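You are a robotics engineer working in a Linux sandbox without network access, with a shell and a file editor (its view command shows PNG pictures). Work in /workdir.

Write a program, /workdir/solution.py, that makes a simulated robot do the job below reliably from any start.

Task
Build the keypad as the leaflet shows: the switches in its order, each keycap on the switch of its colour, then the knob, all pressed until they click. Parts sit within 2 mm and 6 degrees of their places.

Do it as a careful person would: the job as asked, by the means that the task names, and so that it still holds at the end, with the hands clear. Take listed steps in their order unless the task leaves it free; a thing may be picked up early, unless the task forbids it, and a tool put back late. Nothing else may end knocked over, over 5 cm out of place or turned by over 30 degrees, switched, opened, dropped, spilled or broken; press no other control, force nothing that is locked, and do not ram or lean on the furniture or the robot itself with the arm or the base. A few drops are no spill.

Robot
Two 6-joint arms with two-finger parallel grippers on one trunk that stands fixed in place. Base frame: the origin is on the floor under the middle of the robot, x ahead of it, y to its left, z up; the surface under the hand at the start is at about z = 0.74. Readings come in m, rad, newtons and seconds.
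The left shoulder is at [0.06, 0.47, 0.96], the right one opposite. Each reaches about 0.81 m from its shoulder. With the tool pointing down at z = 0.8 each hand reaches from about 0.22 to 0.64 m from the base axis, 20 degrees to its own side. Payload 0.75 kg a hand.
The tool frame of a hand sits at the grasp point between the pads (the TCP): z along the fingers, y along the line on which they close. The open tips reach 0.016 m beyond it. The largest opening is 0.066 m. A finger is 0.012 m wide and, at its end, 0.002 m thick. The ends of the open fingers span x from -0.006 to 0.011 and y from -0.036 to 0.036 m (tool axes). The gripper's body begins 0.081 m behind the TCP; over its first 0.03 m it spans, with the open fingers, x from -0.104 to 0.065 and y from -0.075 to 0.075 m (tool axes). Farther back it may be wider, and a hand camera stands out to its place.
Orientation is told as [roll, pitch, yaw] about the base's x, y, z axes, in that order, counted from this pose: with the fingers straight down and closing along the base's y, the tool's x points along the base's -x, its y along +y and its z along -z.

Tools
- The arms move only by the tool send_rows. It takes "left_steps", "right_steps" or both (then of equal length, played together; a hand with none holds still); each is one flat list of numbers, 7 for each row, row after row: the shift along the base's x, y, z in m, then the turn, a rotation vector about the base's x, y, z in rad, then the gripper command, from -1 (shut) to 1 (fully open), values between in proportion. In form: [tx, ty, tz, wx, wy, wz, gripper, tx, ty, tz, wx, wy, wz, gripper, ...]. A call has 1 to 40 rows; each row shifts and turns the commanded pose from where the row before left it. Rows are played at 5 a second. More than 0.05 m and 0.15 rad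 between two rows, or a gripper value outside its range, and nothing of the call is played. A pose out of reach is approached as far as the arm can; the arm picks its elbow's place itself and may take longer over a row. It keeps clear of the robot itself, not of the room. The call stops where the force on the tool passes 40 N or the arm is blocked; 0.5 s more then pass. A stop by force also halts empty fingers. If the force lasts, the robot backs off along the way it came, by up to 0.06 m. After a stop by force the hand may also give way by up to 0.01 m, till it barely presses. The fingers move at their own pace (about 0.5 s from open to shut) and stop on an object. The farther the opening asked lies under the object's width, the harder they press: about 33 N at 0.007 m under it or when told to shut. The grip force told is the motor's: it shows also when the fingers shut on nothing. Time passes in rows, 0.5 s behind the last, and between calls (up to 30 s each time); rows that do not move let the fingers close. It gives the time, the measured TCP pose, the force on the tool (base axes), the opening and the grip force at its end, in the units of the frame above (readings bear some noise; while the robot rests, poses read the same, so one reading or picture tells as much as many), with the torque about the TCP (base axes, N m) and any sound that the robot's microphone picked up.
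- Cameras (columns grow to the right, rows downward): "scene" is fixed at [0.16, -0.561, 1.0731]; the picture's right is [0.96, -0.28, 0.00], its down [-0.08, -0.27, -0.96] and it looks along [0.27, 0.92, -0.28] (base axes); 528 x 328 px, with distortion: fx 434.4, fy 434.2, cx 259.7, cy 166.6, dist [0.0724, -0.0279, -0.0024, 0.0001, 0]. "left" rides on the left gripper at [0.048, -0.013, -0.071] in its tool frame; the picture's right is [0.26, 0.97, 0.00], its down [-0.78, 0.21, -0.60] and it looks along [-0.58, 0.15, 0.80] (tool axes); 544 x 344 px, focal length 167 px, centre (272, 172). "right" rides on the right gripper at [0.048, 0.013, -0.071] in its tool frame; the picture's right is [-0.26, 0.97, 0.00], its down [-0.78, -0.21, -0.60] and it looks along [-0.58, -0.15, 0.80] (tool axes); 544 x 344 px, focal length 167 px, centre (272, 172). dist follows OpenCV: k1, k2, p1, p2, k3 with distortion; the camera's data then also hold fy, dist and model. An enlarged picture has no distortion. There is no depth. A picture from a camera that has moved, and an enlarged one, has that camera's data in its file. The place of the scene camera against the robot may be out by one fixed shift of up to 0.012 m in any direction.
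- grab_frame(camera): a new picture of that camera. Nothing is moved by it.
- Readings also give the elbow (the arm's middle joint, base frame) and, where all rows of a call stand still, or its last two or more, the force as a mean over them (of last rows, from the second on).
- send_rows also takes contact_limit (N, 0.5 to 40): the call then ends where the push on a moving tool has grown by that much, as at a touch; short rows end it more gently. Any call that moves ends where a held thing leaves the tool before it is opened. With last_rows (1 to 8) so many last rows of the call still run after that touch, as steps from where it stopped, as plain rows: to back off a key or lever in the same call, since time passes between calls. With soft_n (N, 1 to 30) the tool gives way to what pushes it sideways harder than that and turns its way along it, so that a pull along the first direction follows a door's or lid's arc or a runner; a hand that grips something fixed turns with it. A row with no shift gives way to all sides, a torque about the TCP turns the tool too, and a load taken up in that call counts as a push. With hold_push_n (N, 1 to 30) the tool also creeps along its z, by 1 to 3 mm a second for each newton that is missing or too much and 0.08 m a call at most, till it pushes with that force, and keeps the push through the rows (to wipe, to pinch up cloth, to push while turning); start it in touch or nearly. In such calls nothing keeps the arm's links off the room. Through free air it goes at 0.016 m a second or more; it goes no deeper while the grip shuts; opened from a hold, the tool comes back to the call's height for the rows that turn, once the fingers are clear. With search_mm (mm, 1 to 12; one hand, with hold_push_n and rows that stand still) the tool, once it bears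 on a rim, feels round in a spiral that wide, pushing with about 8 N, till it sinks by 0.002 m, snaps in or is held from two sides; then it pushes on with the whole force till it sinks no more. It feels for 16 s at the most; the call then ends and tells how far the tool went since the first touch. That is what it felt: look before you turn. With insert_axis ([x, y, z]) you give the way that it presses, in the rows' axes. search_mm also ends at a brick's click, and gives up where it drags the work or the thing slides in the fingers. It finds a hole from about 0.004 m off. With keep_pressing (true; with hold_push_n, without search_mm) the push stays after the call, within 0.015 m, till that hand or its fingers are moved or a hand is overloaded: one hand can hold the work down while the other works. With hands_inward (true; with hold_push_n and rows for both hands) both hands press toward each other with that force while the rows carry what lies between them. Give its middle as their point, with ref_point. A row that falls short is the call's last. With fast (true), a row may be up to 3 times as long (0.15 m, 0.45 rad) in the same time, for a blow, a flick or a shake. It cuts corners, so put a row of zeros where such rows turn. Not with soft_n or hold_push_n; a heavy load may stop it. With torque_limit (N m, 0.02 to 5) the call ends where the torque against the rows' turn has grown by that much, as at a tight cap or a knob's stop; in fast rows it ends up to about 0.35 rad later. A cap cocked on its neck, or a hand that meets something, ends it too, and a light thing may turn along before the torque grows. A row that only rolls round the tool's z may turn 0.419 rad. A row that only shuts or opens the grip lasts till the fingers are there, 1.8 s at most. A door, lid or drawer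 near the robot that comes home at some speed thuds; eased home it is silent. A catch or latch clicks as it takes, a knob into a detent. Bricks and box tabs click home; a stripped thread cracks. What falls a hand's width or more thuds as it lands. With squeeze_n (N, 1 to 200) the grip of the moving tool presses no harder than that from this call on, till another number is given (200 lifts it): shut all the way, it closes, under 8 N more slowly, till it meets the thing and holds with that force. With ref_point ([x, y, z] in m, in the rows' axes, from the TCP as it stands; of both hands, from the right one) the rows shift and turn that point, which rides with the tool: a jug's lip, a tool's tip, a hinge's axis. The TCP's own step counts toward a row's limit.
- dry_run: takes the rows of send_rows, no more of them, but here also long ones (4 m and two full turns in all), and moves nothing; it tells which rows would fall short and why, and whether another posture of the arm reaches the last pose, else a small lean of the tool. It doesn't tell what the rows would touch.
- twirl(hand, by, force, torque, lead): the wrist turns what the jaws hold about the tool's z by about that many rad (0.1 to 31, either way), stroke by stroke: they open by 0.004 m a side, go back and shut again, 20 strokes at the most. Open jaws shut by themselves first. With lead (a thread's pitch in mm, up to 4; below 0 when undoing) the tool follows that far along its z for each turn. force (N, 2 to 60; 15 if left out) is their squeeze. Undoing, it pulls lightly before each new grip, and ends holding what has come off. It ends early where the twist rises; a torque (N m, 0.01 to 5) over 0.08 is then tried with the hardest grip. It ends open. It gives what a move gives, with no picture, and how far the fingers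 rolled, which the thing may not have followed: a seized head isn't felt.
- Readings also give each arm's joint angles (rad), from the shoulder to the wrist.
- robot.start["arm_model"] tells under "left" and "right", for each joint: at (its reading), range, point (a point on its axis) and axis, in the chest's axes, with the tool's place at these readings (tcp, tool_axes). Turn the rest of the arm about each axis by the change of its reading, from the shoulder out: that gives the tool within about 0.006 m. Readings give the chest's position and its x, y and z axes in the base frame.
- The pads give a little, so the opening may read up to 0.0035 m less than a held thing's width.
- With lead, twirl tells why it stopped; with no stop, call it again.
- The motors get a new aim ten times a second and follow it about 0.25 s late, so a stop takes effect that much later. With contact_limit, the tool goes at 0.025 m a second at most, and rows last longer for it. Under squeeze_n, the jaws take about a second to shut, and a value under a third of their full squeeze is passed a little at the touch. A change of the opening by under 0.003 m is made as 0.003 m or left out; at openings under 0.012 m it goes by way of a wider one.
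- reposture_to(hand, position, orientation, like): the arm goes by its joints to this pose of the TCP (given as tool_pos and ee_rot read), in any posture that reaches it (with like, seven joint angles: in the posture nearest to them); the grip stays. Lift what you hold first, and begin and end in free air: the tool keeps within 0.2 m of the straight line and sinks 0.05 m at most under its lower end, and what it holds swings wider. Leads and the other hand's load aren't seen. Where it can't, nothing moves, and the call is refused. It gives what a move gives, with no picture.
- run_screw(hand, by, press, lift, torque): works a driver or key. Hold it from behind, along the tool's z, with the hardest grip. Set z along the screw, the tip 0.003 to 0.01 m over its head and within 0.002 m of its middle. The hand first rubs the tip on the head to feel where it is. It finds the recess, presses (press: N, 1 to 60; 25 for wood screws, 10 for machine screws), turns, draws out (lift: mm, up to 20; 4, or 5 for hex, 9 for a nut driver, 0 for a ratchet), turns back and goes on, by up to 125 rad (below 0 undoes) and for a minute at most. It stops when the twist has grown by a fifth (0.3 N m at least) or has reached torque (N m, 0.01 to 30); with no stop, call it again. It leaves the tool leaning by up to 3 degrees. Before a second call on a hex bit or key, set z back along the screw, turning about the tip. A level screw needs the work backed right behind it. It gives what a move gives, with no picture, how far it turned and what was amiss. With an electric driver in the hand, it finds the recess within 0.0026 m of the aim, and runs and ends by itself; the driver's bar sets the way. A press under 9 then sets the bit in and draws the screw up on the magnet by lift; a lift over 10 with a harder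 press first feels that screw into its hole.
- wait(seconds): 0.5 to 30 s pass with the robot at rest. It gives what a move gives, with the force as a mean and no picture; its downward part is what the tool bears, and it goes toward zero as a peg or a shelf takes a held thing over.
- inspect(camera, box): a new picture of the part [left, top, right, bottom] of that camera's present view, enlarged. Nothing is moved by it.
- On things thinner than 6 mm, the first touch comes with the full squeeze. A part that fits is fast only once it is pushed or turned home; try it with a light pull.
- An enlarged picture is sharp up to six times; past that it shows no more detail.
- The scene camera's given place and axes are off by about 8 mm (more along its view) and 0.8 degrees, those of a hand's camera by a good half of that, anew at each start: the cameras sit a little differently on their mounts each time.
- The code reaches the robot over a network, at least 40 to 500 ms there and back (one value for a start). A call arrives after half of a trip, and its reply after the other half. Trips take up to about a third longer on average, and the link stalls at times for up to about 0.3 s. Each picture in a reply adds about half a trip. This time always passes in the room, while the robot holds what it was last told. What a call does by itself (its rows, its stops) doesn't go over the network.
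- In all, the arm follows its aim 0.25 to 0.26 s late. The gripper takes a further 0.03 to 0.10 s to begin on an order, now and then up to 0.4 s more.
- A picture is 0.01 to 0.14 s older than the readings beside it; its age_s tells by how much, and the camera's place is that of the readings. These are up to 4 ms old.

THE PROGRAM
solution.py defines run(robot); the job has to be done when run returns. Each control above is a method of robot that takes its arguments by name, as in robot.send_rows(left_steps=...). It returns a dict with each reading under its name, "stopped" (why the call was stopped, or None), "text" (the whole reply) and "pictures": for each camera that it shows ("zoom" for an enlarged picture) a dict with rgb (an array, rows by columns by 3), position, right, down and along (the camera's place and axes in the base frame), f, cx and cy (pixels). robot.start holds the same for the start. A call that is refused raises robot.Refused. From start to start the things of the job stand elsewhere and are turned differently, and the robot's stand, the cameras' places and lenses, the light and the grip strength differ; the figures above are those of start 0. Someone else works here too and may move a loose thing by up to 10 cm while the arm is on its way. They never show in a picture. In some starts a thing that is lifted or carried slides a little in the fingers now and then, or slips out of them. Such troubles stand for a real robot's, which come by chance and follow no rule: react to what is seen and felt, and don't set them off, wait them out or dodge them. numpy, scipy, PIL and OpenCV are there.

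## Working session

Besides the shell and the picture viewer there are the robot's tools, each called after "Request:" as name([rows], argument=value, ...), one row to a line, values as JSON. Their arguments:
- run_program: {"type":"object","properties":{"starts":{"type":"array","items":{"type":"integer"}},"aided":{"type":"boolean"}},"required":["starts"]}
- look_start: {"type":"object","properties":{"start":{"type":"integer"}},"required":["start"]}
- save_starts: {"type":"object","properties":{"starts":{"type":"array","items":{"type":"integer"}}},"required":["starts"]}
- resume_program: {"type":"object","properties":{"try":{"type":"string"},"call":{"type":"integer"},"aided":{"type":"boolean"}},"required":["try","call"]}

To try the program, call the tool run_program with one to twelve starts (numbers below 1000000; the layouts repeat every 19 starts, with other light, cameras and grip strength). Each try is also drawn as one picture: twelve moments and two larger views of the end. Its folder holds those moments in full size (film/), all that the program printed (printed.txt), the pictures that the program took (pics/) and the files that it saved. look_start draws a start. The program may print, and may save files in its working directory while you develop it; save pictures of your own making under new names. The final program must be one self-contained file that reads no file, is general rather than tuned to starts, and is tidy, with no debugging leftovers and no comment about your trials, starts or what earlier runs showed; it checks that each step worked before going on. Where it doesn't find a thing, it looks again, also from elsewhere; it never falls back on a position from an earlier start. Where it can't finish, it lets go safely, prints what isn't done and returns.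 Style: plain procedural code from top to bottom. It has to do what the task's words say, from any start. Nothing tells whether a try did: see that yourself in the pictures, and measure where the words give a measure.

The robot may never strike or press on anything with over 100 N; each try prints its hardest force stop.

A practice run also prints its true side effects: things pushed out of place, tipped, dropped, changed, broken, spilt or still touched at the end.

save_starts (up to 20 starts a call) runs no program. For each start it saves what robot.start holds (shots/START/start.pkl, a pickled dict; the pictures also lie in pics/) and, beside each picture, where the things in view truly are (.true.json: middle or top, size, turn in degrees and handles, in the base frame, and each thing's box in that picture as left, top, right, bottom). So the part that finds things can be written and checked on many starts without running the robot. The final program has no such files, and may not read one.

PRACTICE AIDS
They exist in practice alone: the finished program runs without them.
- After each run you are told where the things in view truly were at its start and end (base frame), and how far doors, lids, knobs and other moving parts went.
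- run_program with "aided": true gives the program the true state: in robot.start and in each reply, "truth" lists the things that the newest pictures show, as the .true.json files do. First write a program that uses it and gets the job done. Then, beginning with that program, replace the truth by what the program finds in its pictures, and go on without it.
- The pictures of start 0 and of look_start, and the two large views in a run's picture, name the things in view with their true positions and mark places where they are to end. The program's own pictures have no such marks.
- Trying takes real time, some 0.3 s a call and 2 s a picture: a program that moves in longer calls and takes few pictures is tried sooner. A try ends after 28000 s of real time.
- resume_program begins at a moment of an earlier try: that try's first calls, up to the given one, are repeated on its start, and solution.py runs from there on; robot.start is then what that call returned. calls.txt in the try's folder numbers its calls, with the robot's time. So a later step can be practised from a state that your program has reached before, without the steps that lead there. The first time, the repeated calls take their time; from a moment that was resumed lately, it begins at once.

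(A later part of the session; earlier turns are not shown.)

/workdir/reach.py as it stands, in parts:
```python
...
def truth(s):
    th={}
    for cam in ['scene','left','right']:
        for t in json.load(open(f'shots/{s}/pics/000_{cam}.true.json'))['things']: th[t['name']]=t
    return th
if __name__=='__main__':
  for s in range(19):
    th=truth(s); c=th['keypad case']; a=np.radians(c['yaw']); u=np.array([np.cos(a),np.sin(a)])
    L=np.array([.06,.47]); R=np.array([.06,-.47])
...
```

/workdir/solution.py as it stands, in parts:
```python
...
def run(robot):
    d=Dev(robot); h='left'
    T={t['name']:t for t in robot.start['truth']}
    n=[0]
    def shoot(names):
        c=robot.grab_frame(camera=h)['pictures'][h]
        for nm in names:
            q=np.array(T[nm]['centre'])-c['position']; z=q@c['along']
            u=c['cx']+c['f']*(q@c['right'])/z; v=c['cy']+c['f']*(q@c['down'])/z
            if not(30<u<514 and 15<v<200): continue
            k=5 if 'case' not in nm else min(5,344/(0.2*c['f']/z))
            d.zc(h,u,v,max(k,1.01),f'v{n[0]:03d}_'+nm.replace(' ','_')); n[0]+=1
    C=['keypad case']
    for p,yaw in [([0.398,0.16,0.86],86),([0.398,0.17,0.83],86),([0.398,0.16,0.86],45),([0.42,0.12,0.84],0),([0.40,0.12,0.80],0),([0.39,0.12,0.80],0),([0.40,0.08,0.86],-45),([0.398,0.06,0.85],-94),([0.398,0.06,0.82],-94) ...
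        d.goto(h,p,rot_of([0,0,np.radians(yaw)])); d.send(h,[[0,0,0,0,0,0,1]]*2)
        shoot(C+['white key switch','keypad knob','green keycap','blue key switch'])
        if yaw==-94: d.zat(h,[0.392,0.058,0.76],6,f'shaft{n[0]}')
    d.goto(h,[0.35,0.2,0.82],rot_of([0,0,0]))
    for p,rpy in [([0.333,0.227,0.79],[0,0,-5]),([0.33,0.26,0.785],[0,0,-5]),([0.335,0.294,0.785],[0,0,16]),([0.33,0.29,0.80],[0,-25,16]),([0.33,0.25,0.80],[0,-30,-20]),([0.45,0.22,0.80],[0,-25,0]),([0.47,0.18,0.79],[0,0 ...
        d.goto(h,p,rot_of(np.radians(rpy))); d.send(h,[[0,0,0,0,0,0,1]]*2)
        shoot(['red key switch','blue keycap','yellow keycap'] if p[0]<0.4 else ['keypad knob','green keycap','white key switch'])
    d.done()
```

View /workdir/tmp/a.png

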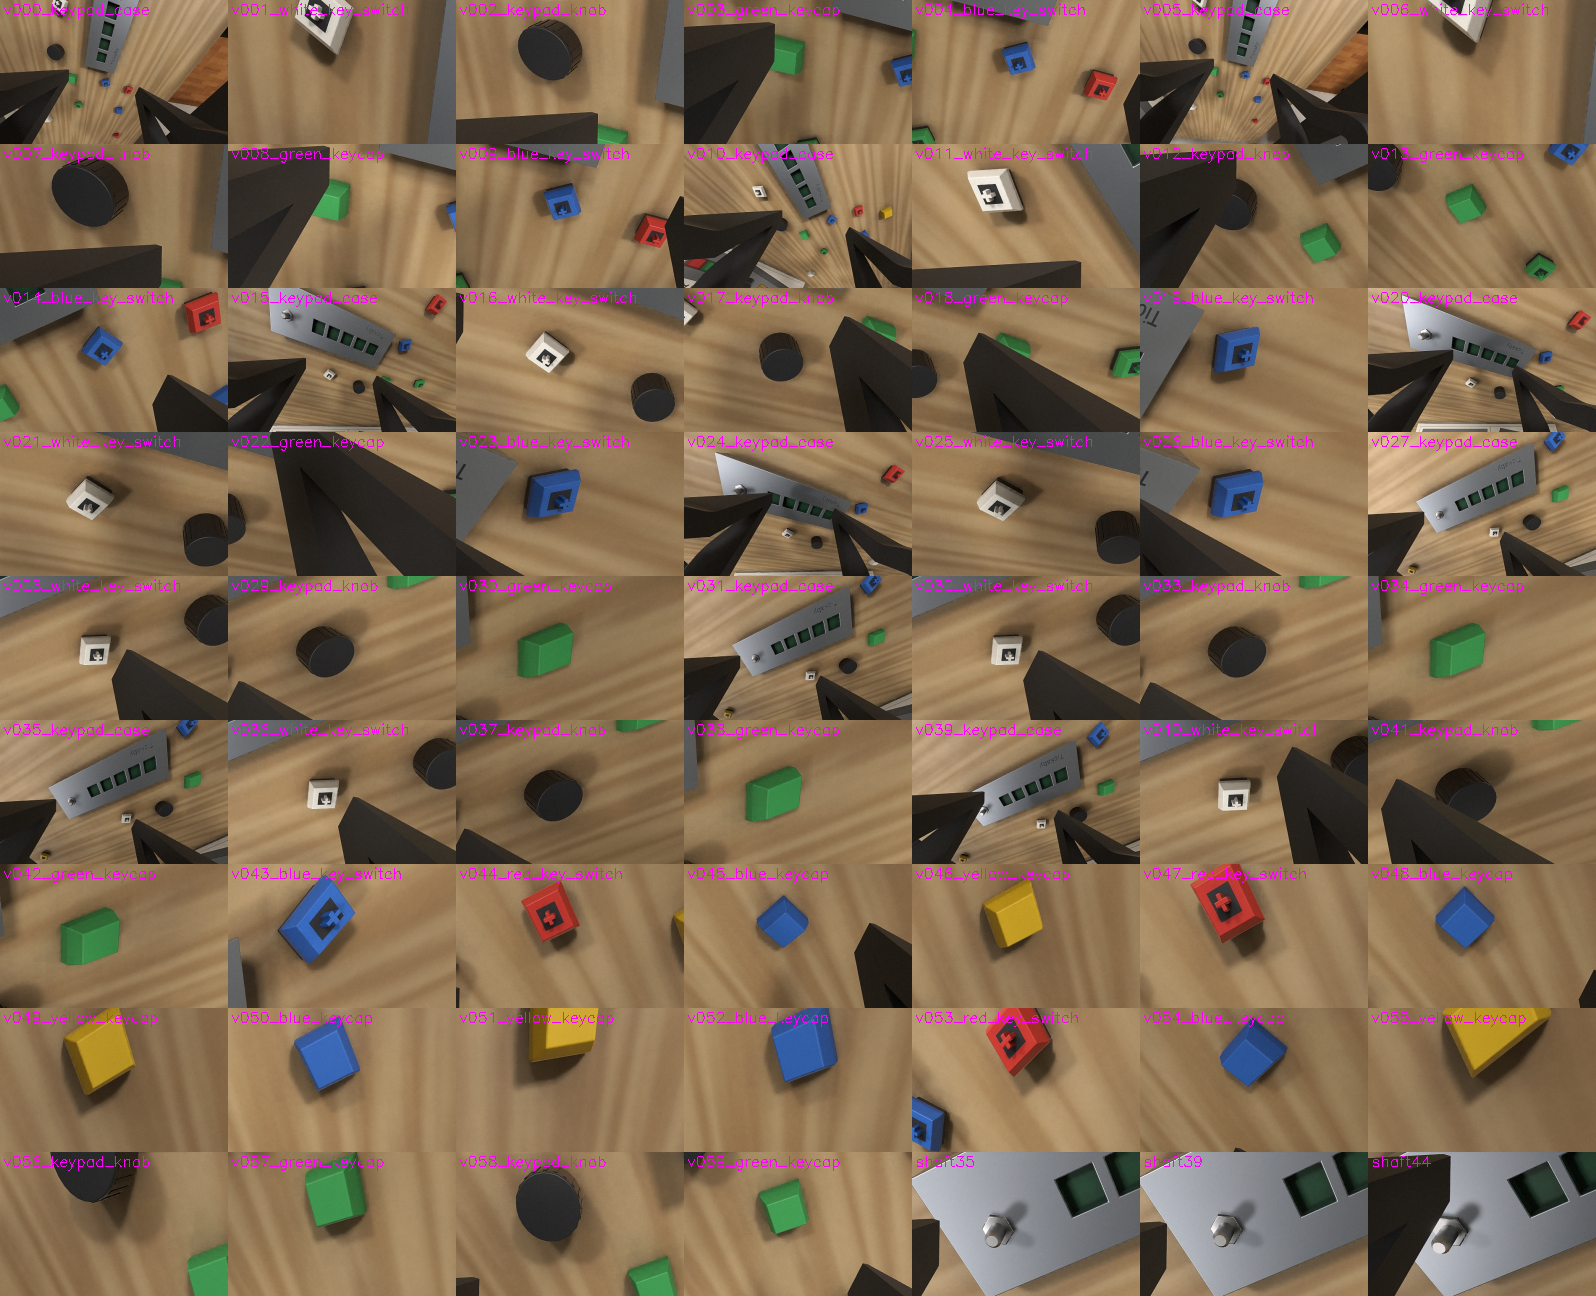

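```bash
cd /workdir; sed -n '11,24p' runs/007_start0/dev.txt | cut -c1-330
cat > vis.py <<'E'
import numpy as np, cv2
from scipy.spatial import ConvexHull
from scipy.spatial.transform import Rotation

MM = 0.001

def frame(rot=None, pos=(0, 0, 0)):
    T = np.eye(4)
    if rot is not None:
        T[:3, :3] = rot
    T[:3, 3] = pos
    return T

def turn(vector):
    return Rotation.from_rotvec(vector).as_matrix()

def spin(angle, pos=(0, 0, 0)):
    return frame(turn([0, 0, angle]), pos)

def inv(T):
    return frame(T[:3, :3].T, -T[:3, :3].T @ T[:3, 3])

def apply(T, points):
    return np.asarray(points) @ T[:3, :3].T + T[:3, 3]

def nudge(T, step):
    return T @ frame(turn(step[3:]), step[:3])

def offset(A, B):
    D = inv(A) @ B
    return np.r_[D[:3, 3], Rotation.from_matrix(D[:3, :3]).as_rotvec()]

def camera_pose(pic):
    u, _, vt = np.linalg.svd(np.array([pic["right"], pic["down"], pic["along"]]).T)
    return frame(u @ vt, pic["position"])

def project(pic, points):
    points = np.asarray(points)
    return points[..., :2] / np.maximum(points[..., 2:], 1e-4) * pic["f"] + [pic["cx"], pic["cy"]] - 0.5

def square(half, z, x=0.0):
    return np.array([[x + half, half, z], [x - half, half, z], [x - half, -half, z], [x + half, -half, z]]) * MM

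def circle(radius, z, x=0.0, n=32):
    a = np.arange(n) * 2 * np.pi / n
    return np.c_[x + radius * np.cos(a), radius * np.sin(a), np.full(n, z)] * MM

def solid(*rings):
    return np.unique(ConvexHull(np.vstack(rings)).equations.round(7), axis=0)

def loop(ring):
    return [(a, b) for a, b in zip(ring, np.roll(ring, -1, axis=0))]

def model(edges, solids, piece):
    rows = []
    for a, b in edges:
        n = max(1, round(np.linalg.norm(b - a) / piece))
        cuts = np.linspace(0.06, 0.94, n + 1) if n > 1 else [0.15, 0.85]
        rows += [(a + (b - a) * s, a + (b - a) * t) for s, t in zip(cuts, cuts[1:])]
    return {"pieces": np.array(rows), "solids": solids}

def hidden(points, solids, eye):
    out = np.zeros(len(points), bool)
    for planes in solids:
        at = points @ planes[:, :3].T + planes[:, 3] + 0.03 * MM
        rate = (eye - points) @ planes[:, :3].T
        t = -at / np.where(np.abs(rate) < 1e-12, 1e-12, rate)
        enter = np.where(rate < 0, t, 0).max(axis=1)
        leave = np.where(rate >= 0, t, 1).min(axis=1)
        out |= np.maximum(enter, 0) < np.minimum(leave, 1)
    return out

def smooth(pic):
    if "smooth" not in pic:
        pic["smooth"] = cv2.GaussianBlur(pic["rgb"].astype(np.float32), (0, 0), 0.7)
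    return pic["smooth"]

def visible(pic, shape, pose, blockers=()):
    ends = apply(pose, shape["pieces"])
    px = project(pic, ends)
    h, w = pic["rgb"].shape[:2]
    ok = ((px > 3) & (px < [w - 4, h - 4])).all(axis=(1, 2)) & (ends[..., 2] > 0.01).all(axis=1)
    ok &= np.linalg.norm(px[:, 1] - px[:, 0], axis=1) > 1.0
    for solids, place in [(shape["solids"], pose), *blockers]:
        back = inv(place)
        ok &= ~hidden(apply(back, ends.reshape(-1, 3)), solids, back[:3, 3]).reshape(-1, 2).any(axis=1)
    return np.flatnonzero(ok), px[ok]

def profiles(pic, px, reach):
    along = px[:, 1] - px[:, 0]
    normal = along[:, ::-1] * [1, -1] / np.linalg.norm(along, axis=1, keepdims=True)
    steps = np.arange(-reach - 1.5, reach + 1.6, 0.5)
    grid = (px[:, None, None, 0] + np.linspace(0, 1, 9)[None, :, None, None] * along[:, None, None]
            + steps[None, None, :, None] * normal[:, None, None]).astype(np.float32)
    strip = cv2.remap(smooth(pic), grid.reshape(-1, len(steps), 2), None, cv2.INTER_LINEAR, borderMode=cv2.BORDER_REPLICATE)
    strip = strip.reshape(len(px), 9, len(steps), 3).mean(axis=1)
    return normal, steps[1:-1], np.linalg.norm(strip[:, 2:] - strip[:, :-2], axis=2)

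def find_edges(pic, px, reach):
    normal, steps, slope = profiles(pic, px, reach)
    mid = slope[:, 1:-1]
    peak = (mid >= slope[:, :-2]) & (mid > slope[:, 2:])
    score = np.where(peak, mid, 0) / (1 + (2 * steps[1:-1] / reach) ** 2)
    best = score.argmax(axis=1)
    a, b, c = (slope[np.arange(len(px)), best + k] for k in range(3))
    shift = steps[best + 1] + 0.25 * (a - c) / np.minimum(a - 2 * b + c, -1e-6)
    strength = np.where(score.max(axis=1) > 0, b, 0)
    return normal, px.mean(axis=1) + normal * np.clip(shift, -reach - 1, reach + 1)[:, None], strength

def fit(pics, shape, pose, reaches=(8, 5, 3, 2, 2), sigma=(0.02, 0.02, 0.02, 0.2, 0.2, 0.2), blockers=(), prior=None, keep=None):
    prior = pose if prior is None else prior
    stiff = 1 / np.asarray(sigma) ** 2
    for reach in reaches:
        marks = []
        for pic in pics:
            index, px = visible(pic, shape, pose, blockers)
            if len(index):
                marks.append((pic, index, *find_edges(pic, px, reach)))
        if not marks:
            return pose, 0.0
        for _ in range(5):
            J, miss, trust = [], [], []
            for pic, index, normal, found, strength in marks:
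                P = shape["pieces"][index].mean(axis=1)
                Q = apply(pose, P)
                g = np.c_[normal, -(normal * Q[:, :2]).sum(axis=1) / Q[:, 2]] * (pic["f"] / Q[:, 2:]) @ pose[:3, :3]
                J.append(np.c_[g, np.cross(P, g)])
                miss.append(((found - project(pic, Q)) * normal).sum(axis=1))
                trust.append(strength ** 2 / (strength ** 2 + 16))
            J, miss, trust = np.vstack(J), np.concatenate(miss), np.concatenate(trust)
            w = trust / (1 + (miss / (0.3 * reach)) ** 2) / 0.5 ** 2
            step = np.linalg.solve(J.T @ (J * w[:, None]) + np.diag(stiff), J.T @ (w * miss) + stiff * offset(pose, prior))
            pose = nudge(pose, step)
    if keep is not None:
        keep[:] = [marks, miss, trust]
    return pose, float(np.mean(trust * (np.abs(miss) < 0.8)))

def draw(pic, shape, pose, blockers=(), k=2, im=None, col=(255,0,255)):
    if im is None: im=cv2.resize(pic['rgb'][:,:,::-1],None,fx=k,fy=k,interpolation=cv2.INTER_CUBIC)
    _,px=visible(pic,shape,pose,blockers)
    for a,b in px:
        a,b=a*.8+b*.2,a*.2+b*.8
        cv2.line(im,tuple(((a+.5)*k*16-8).astype(int)),tuple(((b+.5)*k*16-8).astype(int)),col,1,cv2.LINE_AA,4)
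    return im

def cross(arm, thick, z):
    pts=[(arm,thick),(thick,thick),(thick,arm),(-thick,arm),(-thick,thick),(-arm,thick),(-arm,-thick),(-thick,-thick),(-thick,-arm),(thick,-arm),(thick,-thick),(arm,-thick)]
    return np.array([(x,y,z) for x,y in pts])*MM

def switch_shape(hf=7.8,zf=1.5,ht=6.0,zt=6.2,hd=3.5,zs=10.0,arm=2.05,th=0.65,hb=7.0,zb=-4.0):
    foot,waist,top,dark=square(hf,0),square(hf,zf),square(ht,zt),square(hd,zt+0.05)
    c=cross(arm,th,zs); c0=cross(arm,th,zt)
    edges=loop(foot)+loop(waist)+loop(top)+loop(dark)+list(zip(waist,top))+loop(c)+loop(square(hb,zb))
    return model(edges,[solid(foot,waist,top),solid(c[[0,5,6,11]],c0[[0,5,6,11]]),solid(c[[2,3,8,9]],c0[[2,3,8,9]]),solid(square(hb,0),square(hb,zb))],2.5*MM)

def cap_shape(hf=9.0,zf=3.0,ht=6.3,zt=11.5):
    foot,waist,top=square(hf,0),square(hf,zf),square(ht,zt)
    return model(loop(foot)+loop(waist)+loop(top)+list(zip(waist,top))+list(zip(foot,waist)),[solid(foot,waist,top)],2.5*MM)

def knob_shape(r=11.0,h=16.0,rt=11.0):
    foot,top=circle(r,0),circle(rt,h)
    return model(loop(foot)+loop(top),[solid(foot,top)],2.5*MM)

def case_shape(L=76.,W=26.,x0=-52.,pitch=19.05,hh=7.1,zh=-0.4,xs=56.,rs=2.,zs=16.):
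    rim=np.array([[L,W,0],[-L,W,0],[-L,-W,0],[L,-W,0]])*MM
    edges=loop(rim)+loop(circle(rs,zs,xs,8))
    for i in range(5): edges+=loop(square(hh,zh,x0+pitch*i))
    return model(edges,[solid(circle(3,0,xs,12),circle(3,zs-2,xs,12),circle(rs,zs,xs,12))],5*MM)
E
cat > calib1.py <<'E'
from vis import *
import pickle, json
from scipy.optimize import least_squares
np.set_printoptions(precision=3,suppress=True,linewidth=200)
from reach import truth
T=truth(0)
def slide(pic,shape,pose,rng):
    idx,px=visible(pic,shape,pose)
    if len(idx)<10: return pose
    im=smooth(pic); im=cv2.GaussianBlur(im,(0,0),1.2)
    gx,gy=cv2.Sobel(im,-1,1,0)/8,cv2.Sobel(im,-1,0,1)/8
    a=px[:,1]-px[:,0]; n=a[:,::-1]*[1,-1]/np.linalg.norm(a,axis=1,keepdims=True)
    S=np.zeros((2*rng+1,2*rng+1)); gx,gy=[cv2.copyMakeBorder(g,rng,rng,rng,rng,0) for g in(gx,gy)]
    for (u,v),nn in zip(px.mean(1).round().astype(int),n):
        g=np.linalg.norm(gx[v:v+2*rng+1,u:u+2*rng+1]*nn[0]+gy[v:v+2*rng+1,u:u+2*rng+1]*nn[1],axis=2); S+=g/(g+8)
    v,u=np.unravel_index(S.argmax(),S.shape)
    c=apply(pose,shape['pieces'][idx].mean((0,1))); c2=c+np.array([u-rng,v-rng,0])*c[2]/pic['f']
    ax=np.cross(c,c2)/np.linalg.norm(c)/np.linalg.norm(c2)
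    return frame(turn(ax))@pose
def load(run): return [e for e in pickle.load(open(f'runs/{run}/log.pkl','rb')) if 'pic' in e]
if __name__=='__main__':
    L=load('007_start0')
    extra={'z_case':['keypad case','white key switch','green keycap','keypad knob'],'z_ysw':['yellow key switch'],'z_caps':['red keycap','yellow keycap','blue keycap','red key switch'],'z_l':['white key switch','green keycap','keypad knob'],'z_case_r':['keypad case']}
    for k,(n,names) in zip([2,3,4,6,5],extra.items()):
        p={a:np.array(b) for a,b in json.load(open(f'runs/003_start0/pics/00{k}_zoom.json')).items()}; p['rgb']=cv2.imread(f'runs/003_start0/{n}.png')[:,:,::-1]
        for nm in names: L.append(dict(tag='xxxx_'+nm.replace(' ','_'),pic=p))
    out=[]
    for e in L:
        nm=e['tag'][5:].replace('_',' ') if e['tag'][0]!='s' else 'keypad case'; t=T[nm]; pic=e['pic']
        kind=[k for k in('switch','keycap','knob','case') if k in nm][0]
        shape={'switch':switch_shape,'keycap':cap_shape,'knob':knob_shape,'case':case_shape}[kind]()
        z={'switch':.745,'keycap':.74,'knob':.74,'case':.756}[kind]
        W=spin(np.radians(t['yaw']),[*t['centre'][:2],z]); p0=inv(camera_pose(pic))@W
        p=slide(pic,shape,p0,min(110,int(pic['f']*0.1)))
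        p,q=fit([pic],shape,p,(8,6,4,3,3,2,2),sigma=(.01,.01,.01,.05,.05,.05))
        print(e['tag'],round(q,2),end=' | ')
        out.append(dict(tag=e['tag'],kind=kind,pic=pic,pose=p,q=q,W=W,r=e.get('r')))
    pickle.dump(out,open('tmp/cal1.pkl','wb'))
E
python3 calib1.py
```

```text
goto t 18.6 pos [0.3893 0.1232 0.795 ] err [-0.7  3.2 -5. ] [ 0.69 -0.11  0.12] F [4.0, -3.3, -1.3] w 0.066 0.1 None {}
 t 19.6 pos [0.389  0.1234 0.7948] err [-1.   3.4 -5.2] [ 0.69 -0.11  0.12] F [3.5, -3.3, -1.8] w 0.066 0.0 None {}
goto t 22.1 pos [0.3999 0.0894 0.8502] err [-0.1  9.4 -9.8] [0.8  0.67 2.43] F [-4.2, 8.0, -4.1] w 0.066 0.1 None {}
 t 23.1 pos [0.4    0.0892 0.8504] err [-0.   9.2 -9.6] [0.76 0.62 2.2 ] F [-5.5, 6.3, -3.8] w 0.066 0.1 None {}
goto t 24.6 pos [0.4002 0.0891 0.8506] err [ 2.2 29.1  0.6] [ 0.93  0.24 51.08] F [-4.6, 6.3, -3.0] w 0.066 0.2 None {}
 t 25.6 pos [0.4004 0.089  0.8507] err [ 2.4 29.   0.7] [ 0.93  0.24 51.08] F [-3.8, 6.2, -3.2] w 0.066 0.1 None {}
goto t 27.3 pos [0.401  0.0886 0.851 ] err [ 3.  28.6 31. ] [ 0.7   0.15 51.08] F [-3.1, 5.6, 0.7] w 0.066 0.0 None {}
 t 28.3 pos [0.4011 0.0885 0.851 ] err [ 3.1 28.5 31. ] [ 0.7   0.15 51.08] F [-3.1, 5.8, -0.5] w 0.066 0.1 None {}
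goto t 30.2 pos [0.3971 0.1111 0.8253] err [-0.9 21.1 25.3] [ 0.96  0.63 50.57] F [4.8, -7.0, -2.4] w 0.066 0.0 None {}
 t 31.2 pos [0.3969 0.1114 0.8252] err [-1.1 21.4 25.2] [ 0.96  0.63 50.57] F [5.5, -6.0, -2.0] w 0.066 0.0 None {}
goto t 35.7 pos [0.3497 0.2199 0.8508] err [-0.3 19.9 30.8] [ 1.87 -0.5  50.03] F [4.3, -4.0, -2.3] w 0.066 0.1 None {}
goto t 36.7 pos [0.3319 0.2464 0.8232] err [-1.1 19.4 33.2] [ 1.53 -0.57 50.5 ] F [3.8, -4.3, -2.1] w 0.066 0.0 None {}
 t 37.7 pos [0.332  0.2469 0.8231] err [-1.  19.9 33.1] [ 1.42 -0.61 50.39] F [2.0, -3.9, -2.2] w 0.066 0.1 None {}
goto t 39.2 pos [0.3288 0.2804 0.8185] err [-1.2 20.4 33.5] [ 1.33 -0.52 50.61] F [4.6, -3.4, -3.1] w 0.066 0.0 None {}
v000_keypad_case 0.59 | v001_white_key_switch 0.52 | v002_keypad_knob 0.89 | v003_green_keycap 0.57 | v004_blue_key_switch 0.77 | v005_keypad_case 0.66 | v006_white_key_switch 0.4 | v007_keypad_knob 0.85 | v008_green_keycap 0.45 | v009_blue_key_switch 0.74 | v010_keypad_case 0.51 | v011_white_key_switch 0.45 | v012_keypad_knob 0.57 | v013_green_keycap 0.51 | v014_blue_key_switch 0.73 | v015_keypad_case 0.53 | v016_white_key_switch 0.76 | v017_keypad_knob 0.92 | v018_green_keycap 0.35 | v019_blue_key_switch 0.76 | v020_keypad_case 0.67 | v021_white_key_switch 0.72 | v022_green_keycap 0.15 | v023_blue_key_switch 0.64 | v024_keypad_case 0.54 | v025_white_key_switch 0.74 | v026_blue_key_switch 0.6 | v027_keypad_case 0.54 | v028_white_key_switch 0.75 | v029_keypad_knob 0.95 | v030_green_keycap 0.51 | v031_keypad_case 0.53 | v032_white_key_switch 0.75 | v033_keypad_knob 0.95 | v034_green_keycap 0.5 | shaft35 0.64 | v035_keypad_case 0.56 | v036_white_key_switch 0.78 | v037_keypad_knob 0.92 | v038_green_keycap 0.48 | shaft39 0.64 | v039_keypad_case 0.56 | v040_white_key_switch 0.79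 | v041_keypad_knob 0.71 | v042_green_keycap 0.5 | v043_blue_key_switch 0.65 | shaft44 0.52 | v044_red_key_switch 0.78 | v045_blue_keycap 0.55 | v046_yellow_keycap 0.55 | v047_red_key_switch 0.4 | v048_blue_keycap 0.61 | v049_yellow_keycap 0.7 | v050_blue_keycap 0.71 | v051_yellow_keycap 0.58 | v052_blue_keycap 0.31 | v053_red_key_switch 0.29 | v054_blue_keycap 0.66 | v055_yellow_keycap 0.34 | v056_keypad_knob 0.27 | v057_green_keycap 0.6 | v058_keypad_knob 0.8 | v059_green_keycap 0.62 | xxxx_keypad_case 0.56 | xxxx_white_key_switch 0.85 | xxxx_green_keycap 0.63 | xxxx_keypad_knob 0.93 | xxxx_yellow_key_switch 0.69 | xxxx_red_keycap 0.52 | xxxx_yellow_keycap 0.51 | xxxx_blue_keycap 0.48 | xxxx_red_key_switch 0.7 | xxxx_white_key_switch 0.86 | xxxx_green_keycap 0.66 | xxxx_keypad_knob 0.92 | xxxx_keypad_case 0.51 | 
```

```bash
cd /workdir; cat > calib2.py <<'E'
from vis import *
import vis, pickle, inspect, sys
np.set_printoptions(precision=3,suppress=True,linewidth=200)
D=pickle.load(open('tmp/cal1.pkl','rb'))
def calib(kind,fn,free,qmin,init={}):
    par={k:v.default for k,v in inspect.signature(fn).parameters.items()}; par.update(init)
    V=[d for d in D if d['kind']==kind and d['q']>qmin]
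    for it,reach in enumerate([4,4,3,3,2,2,2,2]):
        sh=fn(**par); H=np.eye(len(free))*1e-3; g=np.zeros(len(free)); qs=[]
        dsh=[]
        for k in free:
            for eps in(1e-3,-1e-3):
                s2=fn(**{**par,k:par[k]+eps})['pieces']
                if len(s2)==len(sh['pieces']): dsh.append((s2.mean(1)-sh['pieces'].mean(1))/eps); break
        for d in V:
            keep=[]; d['pose'],q=fit([d['pic']],sh,d['pose'],(reach,reach),keep=keep); qs.append(q); d['q2']=q
            (pic,idx,n,found,st),=keep[0]; miss,trust=keep[1:]
            P=sh['pieces'][idx].mean(1); Q=apply(d['pose'],P)
            G=np.c_[n,-(n*Q[:,:2]).sum(1)/Q[:,2]]*(pic['f']/Q[:,2:])@d['pose'][:3,:3]
            A=np.c_[G,np.cross(P,G)]; B=np.array([(G*ds[idx]).sum(1) for ds in dsh]).T
            w=trust/(1+(miss/(.3*reach))**2)
            AA=np.linalg.inv(A.T@(A*w[:,None])); BA=B.T@(A*w[:,None])
            H+=B.T@(B*w[:,None])-BA@AA@BA.T; g+=B.T@(w*miss)-BA@AA@A.T@(w*miss)
        st=np.linalg.solve(H,g)
        for k,s in zip(free,st): par[k]+=s*1.3
    print(kind,len(V),'q',np.mean(qs).round(2),{k:round(float(v),2) for k,v in par.items()},np.sqrt(np.diag(np.linalg.inv(H)))*.4)
    sh=fn(**par); ims=[]
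    for d in V[-6:]:
        im=draw(d['pic'],sh,d['pose'],k=2); c=project(d['pic'],d['pose'][:3,3])*2
        ims.append(cv2.getRectSubPix(im,(270,270) if kind!='case' else (540,400),tuple(map(float,c))))
    return ims
a=calib('switch',switch_shape,['zf','ht','zt','hd','zs','arm','th','hb','zb'],0.6)
b=calib('keycap',cap_shape,['zf','ht','zt'],0.47)
c=calib('knob',knob_shape,['h'],0.75)
e=calib('case',case_shape,['L','W','x0','hh','zh','xs','rs','zs'],0.5)
cv2.imwrite('tmp/a.png',np.vstack([np.hstack(a),np.hstack(b),np.hstack(e[-3:])]))
pickle.dump(D,open('tmp/cal2.pkl','wb'))
E
python3 calib2.py; python3 - <<'E'
import pickle
L=pickle.load(open('/workdir/runs/007_start0/log.pkl','rb'))
for e in L:
    if 'rows' in e and 22<e['r']['time']<25: print(e['r']['time'],[l for l in e['r']['text'].split('\n') if not l.startswith(('left_','right_','chest','time'))])
E
```

```text
switch 18 q 0.87 {'hf': 7.8, 'zf': 1.77, 'ht': 6.23, 'zt': 6.15, 'hd': 3.61, 'zs': 10.07, 'arm': 2.02, 'th': 0.61, 'hb': 6.21, 'zb': -4.78} [0.02  0.008 0.025 0.008 0.032 0.012 0.008 0.029 0.049]
keycap 20 q 0.8 {'hf': 9.0, 'zf': 4.63, 'ht': 6.99, 'zt': 11.56} [0.024 0.007 0.031]
knob 9 q 0.58 {'r': 11.0, 'h': 16.68, 'rt': 11.0} [0.188]
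case 15 q 0.73 {'L': 79.23, 'W': 27.26, 'x0': -52.32, 'pitch': 19.05, 'hh': 7.3, 'zh': 3.67, 'xs': 56.91, 'rs': 2.29, 'zs': 17.92} [0.052 0.023 0.052 0.01  0.044 0.068 0.018 0.101]
22.1 ["left joints allow a turn about the tool's z of: [0.175, -2.967]"]
23.1 ["left joints allow a turn about the tool's z of: [0.175, -2.967]"]
24.6 ['left hand out of reach, approached as far as the arm can: row 1 (row 1: the arm would meet the other arm; short by 0.003 m and 0.105 rad)', "left joints allow a turn about the tool's z of: [0.175, -2.967]"]
```

View /workdir/tmp/a.png

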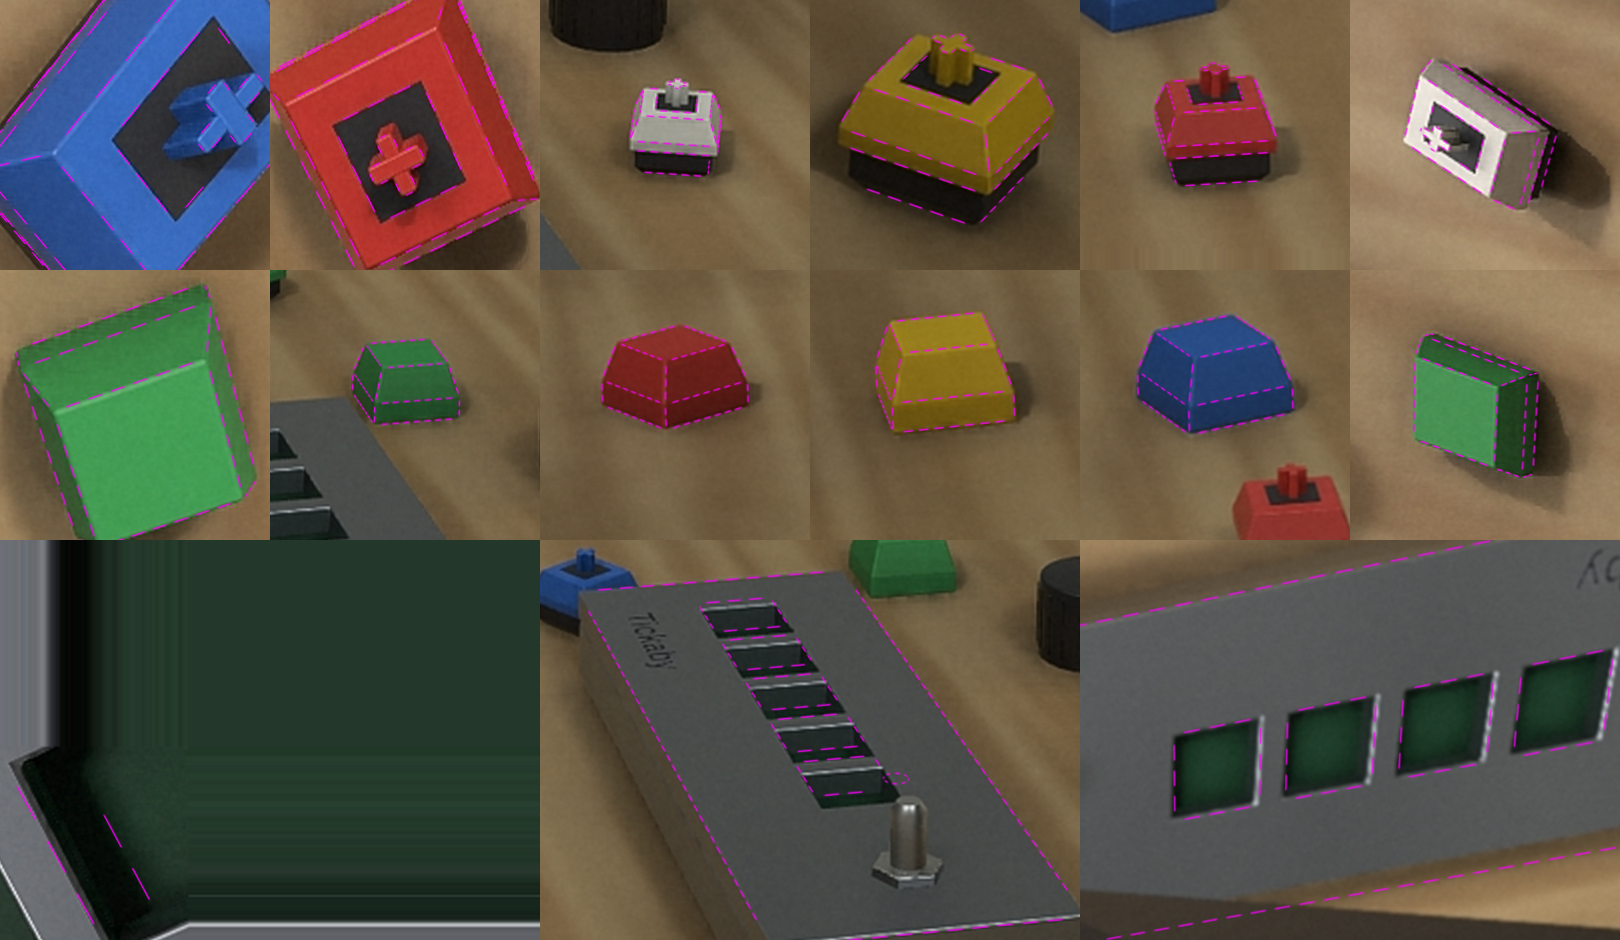

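```bash
cd /workdir; cat > calib3.py <<'E'
from vis import *
import pickle
D=pickle.load(open('tmp/cal1.pkl','rb'))
rim=np.array([[76,26,0],[-76,26,0],[-76,-26,0],[76,-26,0]])*MM
sh=model(loop(rim),[],5*MM); ims=[]
for d in D:
    if d['tag'] in('v027_keypad_case','v015_keypad_case') or (d['tag']=='xxxx_keypad_case'):
        pic=d['pic']; p,q=fit([pic],sh,d['pose'],(10,8,6,4,3,2,2))
        X,Y=np.meshgrid(np.arange(-80,80,.1),np.arange(-12,12,.1))
        px=project(pic,apply(p,np.stack([X,Y,0*X],-1)*MM)).astype(np.float32)
        im=cv2.remap(pic['rgb'][:,:,::-1].copy(),px,None,cv2.INTER_CUBIC)
        for x in range(-80,80,5): cv2.line(im,((x+80)*10,0),((x+80)*10,12),(0,255,255)); cv2.putText(im,str(x),((x+80)*10+2,24),0,.35,(0,255,255))
        ims.append(im)
        g=im[90:150].mean((0,2)); dg=np.gradient(g); 
        pk=[round(i/10-80,1) for i in range(5,1595) if abs(dg[i])==abs(dg[i-5:i+6]).max() and abs(dg[i])>2.5]
        print(q,pk)
cv2.imwrite('tmp/a.png',np.vstack(ims))
E
python3 calib3.py
```

```text
0.9521138072013855 [-79.1, -76.1, -62.4, -48.0, -44.1, -43.3, -29.0, -25.0, -24.3, -9.9, -5.3, 9.3, 13.8, 28.6, 51.0, 51.8, 58.4, 59.7, 62.0, 63.5, 76.0]
0.9650496244430542 [-76.0, -62.3, -50.1, -47.9, -43.3, -28.8, -24.2, -9.6, -5.8, -5.1, 9.5, 14.0, 28.7, 51.0, 54.1, 55.8, 57.6, 58.8, 60.0, 61.1, 62.0, 62.9, 76.2]
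0.9068952798843384 [-63.2, -61.7, -48.0, -43.8, -42.6, -41.4, -29.1, -24.8, -23.7, -10.1, -5.9, -4.7, 8.9, 12.9, 14.2, 15.4, 27.8, 55.9, 56.8, 74.9, 75.8]
0.5481407046318054 [-60.7, -59.9, -45.5, -41.4, -40.6, -26.3, -22.3, -21.4, -7.2, -3.3, -2.4, 11.8, 15.6, 16.5, 30.5, 61.5, 62.2, 76.1, 76.8]
```

View /workdir/tmp/a.png

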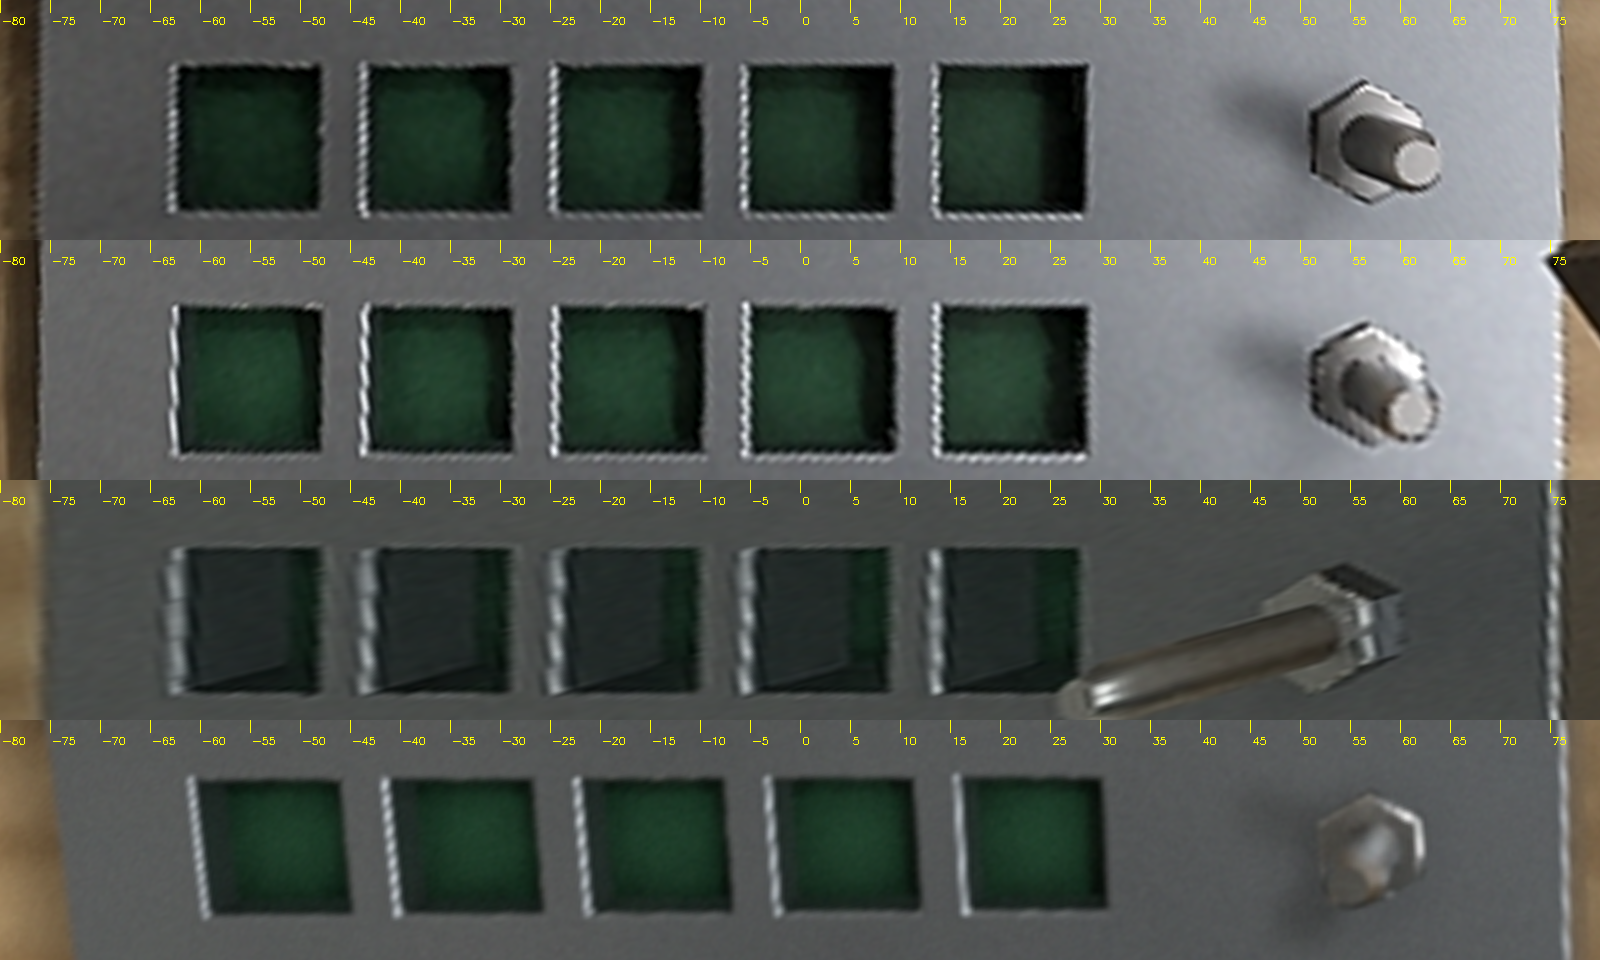

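```bash
cd /workdir; python3 - <<'E'
s=open('vis.py').read()
s=s.replace("def case_shape(L=76.,W=26.,x0=-52.,pitch=19.05,hh=7.1,zh=-0.4,xs=56.,rs=2.,zs=16.):","def case_shape(L=76.,W=26.,x0=-55.1,pitch=19.05,hh=7.25,zh=-0.3,xs=56.,rs=2.,zs=16.,y0=2.):")
s=s.replace("[L,-W,0]])*MM","[L,-W,0]])*MM-[0,y0*MM,0]")
s=s.replace("hf=7.8,zf=1.5,ht=6.0,zt=6.2,hd=3.5,zs=10.0,arm=2.05,th=0.65,hb=7.0,zb=-4.0","hf=7.8,zf=1.6,ht=6.23,zt=6.15,hd=3.6,zs=10.05,arm=2.02,th=0.61,hb=6.2,zb=-4.8")
s=s.replace("zf=3.0,ht=6.3,zt=11.5","zf=4.0,ht=7.0,zt=11.5")
open('vis.py','w').write(s)
s=open('calib2.py').read()
s=s.replace("['L','W','x0','hh','zh','xs','rs','zs'],0.5","['L','W','x0','hh','zh','xs','rs','zs','y0'],0.72").replace("['h'],0.75","['h','rt'],0.85").replace("['zf','ht','zt'],0.47","['zf','ht','zt'],0.7").replace("'hb','zb'],0.6","'hb','zb'],0.75")
s=s.replace("cv2.imwrite('tmp/a.png',np.vstack([np.hstack(a),np.hstack(b),np.hstack(e[-3:])]))","")
open('calib2.py','w').write(s)
E
python3 calib1.py | tr '|' '\n' | grep -E "case|shaft" | tr '\n' ' '; echo; python3 calib2.py; python3 - <<'E'
from vis import *
import pickle
from devlib import pose
np.set_printoptions(precision=1,suppress=True,linewidth=200)
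D=pickle.load(open('tmp/cal2.pkl','rb'))
for d in D:
    if d['r'] is None or d.get('q2',0)<0.75 or d['kind']=='knob': continue
    W=d['W']@frame(None,[0,0.002,0]) if d['kind']=='case' else d['W']
    Ctrue=W@inv(d['pose']); Cread=camera_pose(d['pic']); p,R=pose(d['r'],'left'); Tr=frame(R,p)
    Tt=Ctrue@inv(Cread)@Tr
    print(f"{d['tag']:24s}",round(d['q2'],2),'tcp',p*1000,'yaw',round(np.degrees(d['r']['left_ee_rot'][2])),'| base: dp',(Tt[:3,3]-p)*1000,'dr',np.degrees(Rotation.from_matrix(Tt[:3,:3]@R.T).as_rotvec()),'| tool:',offset(Tr,Tt)[:3]*1000,np.degrees(offset(Tr,Tt)[3:]))
E
```

```text
v000_keypad_case 0.78   v005_keypad_case 0.78   v010_keypad_case 0.8   v015_keypad_case 0.72   v020_keypad_case 0.69   v024_keypad_case 0.69   v027_keypad_case 0.96   v031_keypad_case 0.95   shaft35 0.67   v035_keypad_case 0.94   shaft39 0.65   v039_keypad_case 0.88   shaft44 0.55   xxxx_keypad_case 0.8   xxxx_keypad_case 0.76  
switch 19 q 0.88 {'hf': 7.8, 'zf': 1.78, 'ht': 6.23, 'zt': 6.15, 'hd': 3.61, 'zs': 10.08, 'arm': 2.02, 'th': 0.61, 'hb': 6.22, 'zb': -4.76} [0.019 0.008 0.024 0.008 0.03  0.012 0.007 0.029 0.048]
keycap 14 q 0.83 {'hf': 9.0, 'zf': 4.63, 'ht': 6.97, 'zt': 11.64} [0.025 0.009 0.032]
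knob 8 q 0.92 {'r': 11.0, 'h': 15.4, 'rt': 10.98} [0.623 0.027]
case 10 q 0.86 {'L': 75.72, 'W': 25.76, 'x0': -54.68, 'pitch': 19.05, 'hh': 7.18, 'zh': -0.0, 'xs': 55.94, 'rs': 2.1, 'zs': 13.31, 'y0': 2.01} [0.05  0.024 0.052 0.01  0.054 0.071 0.039 0.079 0.024]
v000_keypad_case         0.79 tcp [395.1 164.8 859.4] yaw 86 | base: dp [ -3.4 -14.8  -6.3] dr [2.3 1.6 0.9] | tool: [15.2  2.3  5.8] [-1.8 -2.1 -0.9]
v004_blue_key_switch     0.9 tcp [395.1 164.8 859.4] yaw 86 | base: dp [-2.7  5.4 -4.4] dr [1.7 1.1 1.2] | tool: [-5.1  3.   4.6] [-1.3 -1.7 -1.2]
v005_keypad_case         0.79 tcp [395.4 168.3 833.8] yaw 86 | base: dp [ -5.3 -13.1  -6.7] dr [1.3 0.4 1. ] | tool: [13.6  4.4  6.4] [-0.5 -1.2 -1. ]
v009_blue_key_switch     0.9 tcp [395.4 168.3 833.8] yaw 86 | base: dp [-3.   5.9 -4.3] dr [1.6 1.1 1. ] | tool: [-5.6  3.4  4.4] [-1.2 -1.5 -1. ]
v010_keypad_case         0.8 tcp [395.4 166.9 848.2] yaw 46 | base: dp [ -1.3 -11.2  -6.5] dr [1.8 1.2 1.3] | tool: [ 9.  -7.1  6.1] [-2.1 -0.4 -1.3]
v013_green_keycap        0.88 tcp [395.4 166.9 848.2] yaw 46 | base: dp [-1.2  7.   1.6] dr [1.2 1.3 1.6] | tool: [-4.3  5.8 -1.3] [-1.7  0.1 -1.6]
v014_blue_key_switch     0.85 tcp [395.4 166.9 848.2] yaw 46 | base: dp [ 0.4  8.  -4.8] dr [2.1 1.1 1.3] | tool: [-5.9  5.1  5.1] [-2.3 -0.7 -1.3]
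v016_white_key_switch    0.84 tcp [419.9 123.5 837.7] yaw 1 | base: dp [ 2.1  7.5 -5.5] dr [ 2.  -0.6  2.3] | tool: [-2.1  7.4  5.6] [-2.  -0.5 -2.3]
v019_blue_key_switch     0.87 tcp [419.9 123.5 837.7] yaw 1 | base: dp [ 5.2  8.2 -5.6] dr [2.  1.1 1.4] | tool: [-5.2  8.1  5.7] [-2.   1.1 -1.4]
v021_white_key_switch    0.95 tcp [399.4 122.  802.8] yaw 0 | base: dp [ 3.7  8.4 -4.4] dr [1.4 0.5 1.7] | tool: [-3.7  8.4  4.5] [-1.4  0.5 -1.7]
v023_blue_key_switch     0.83 tcp [399.4 122.  802.8] yaw 0 | base: dp [ 4.6  8.  -5.6] dr [2.3 0.7 1.3] | tool: [-4.5  8.   5.6] [-2.3  0.7 -1.3]
v025_white_key_switch    0.83 tcp [389.  123.4 794.8] yaw 0 | base: dp [ 3.9  8.7 -4.3] dr [1.3 0.6 1.6] | tool: [-3.9  8.7  4.5] [-1.3  0.6 -1.6]
v026_blue_key_switch     0.9 tcp [389.  123.4 794.8] yaw 0 | base: dp [ 4.8  8.5 -4.7] dr [2.  0.8 1.4] | tool: [-4.8  8.4  4.8] [-2.   0.8 -1.4]
v027_keypad_case         0.98 tcp [400.   89.2 850.4] yaw -43 | base: dp [ 6.1  4.9 -7.9] dr [1.9 0.1 1.2] | tool: [-1.2  7.7  7.9] [-1.3  1.4 -1.2]
v028_white_key_switch    0.91 tcp [400.   89.2 850.4] yaw -43 | base: dp [ 5.6  5.5 -6.1] dr [ 1.4 -0.6  2.2] | tool: [-0.4  7.8  6.1] [-1.4  0.5 -2.2]
v030_green_keycap        0.8 tcp [400.   89.2 850.4] yaw -43 | base: dp [ 7.5 -1.1 -5.5] dr [3.9 0.6 2.3] | tool: [-6.3  4.3  5.4] [-2.4  3.1 -2.3]
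v031_keypad_case         0.97 tcp [400.4  89.  850.7] yaw -43 | base: dp [ 6.2  4.8 -7.9] dr [1.9 0.3 1.2] | tool: [-1.4  7.8  7.9] [-1.2  1.5 -1.2]
v032_white_key_switch    0.9 tcp [400.4  89.  850.7] yaw -43 | base: dp [ 5.6  5.6 -6.2] dr [ 1.3 -0.6  2.1] | tool: [-0.4  7.9  6.2] [-1.3  0.5 -2.1]
v034_green_keycap        0.81 tcp [400.4  89.  850.7] yaw -43 | base: dp [ 7.1 -1.1 -5.4] dr [3.9 0.5 2.2] | tool: [-6.   4.   5.3] [-2.5  3.1 -2.2]
v035_keypad_case         0.97 tcp [401.1  88.5 851. ] yaw -43 | base: dp [ 6.1  4.6 -7.9] dr [1.9 0.  1.2] | tool: [-1.4  7.5  7.9] [-1.4  1.3 -1.2]
v036_white_key_switch    0.87 tcp [401.1  88.5 851. ] yaw -43 | base: dp [ 5.8  5.8 -6.1] dr [ 1.2 -0.6  1.9] | tool: [-0.3  8.2  6.1] [-1.3  0.4 -1.9]
v038_green_keycap        0.8 tcp [401.1  88.5 851. ] yaw -43 | base: dp [ 7.6 -1.5 -5.8] dr [4.  0.5 2.2] | tool: [-6.6  4.   5.7] [-2.6  3.1 -2.3]
v039_keypad_case         0.92 tcp [396.9 111.4 825.2] yaw -43 | base: dp [ 6.6  5.  -7.7] dr [1.8 0.5 1.2] | tool: [-1.6  8.2  7.7] [-0.9  1.5 -1.2]
v040_white_key_switch    0.85 tcp [396.9 111.4 825.2] yaw -43 | base: dp [ 6.6  5.7 -5. ] dr [1.2 0.3 1.7] | tool: [-1.   8.7  5. ] [-0.6  1.  -1.7]
v042_green_keycap        0.84 tcp [396.9 111.4 825.2] yaw -43 | base: dp [6.8 4.1 0.7] dr [1.1 1.  1.9] | tool: [-2.2  7.6 -0.8] [-0.1  1.5 -1.9]
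v043_blue_key_switch     0.87 tcp [396.9 111.4 825.2] yaw -43 | base: dp [ 7.  6. -4.] dr [1.2 0.4 1.3] | tool: [-1.1  9.2  3.9] [-0.6  1.1 -1.3]
v044_red_key_switch      0.84 tcp [332.  246.9 823.1] yaw 45 | base: dp [-0.5  8.6 -4.4] dr [1.5 1.3 1.7] | tool: [-5.7  6.3  4.6] [-2.  -0.1 -1.7]
v045_blue_keycap         0.86 tcp [332.  246.9 823.1] yaw 45 | base: dp [-1.2  7.6  0.2] dr [1.  1.  1.3] | tool: [-4.6  6.2  0. ] [-1.4  0.  -1.3]
v048_blue_keycap         0.83 tcp [328.5 280.7 818.6] yaw 46 | base: dp [-1.6  7.3  0.1] dr [1.5 1.  1.3] | tool: [-4.1  6.2  0.1] [-1.8 -0.4 -1.3]
v059_green_keycap        0.89 tcp [466.7 201.6 825.3] yaw 50 | base: dp [-0.9  6.8  0.2] dr [1.5 1.1 1.6] | tool: [-4.7  5.1 -0. ] [-1.9 -0.4 -1.6]
```

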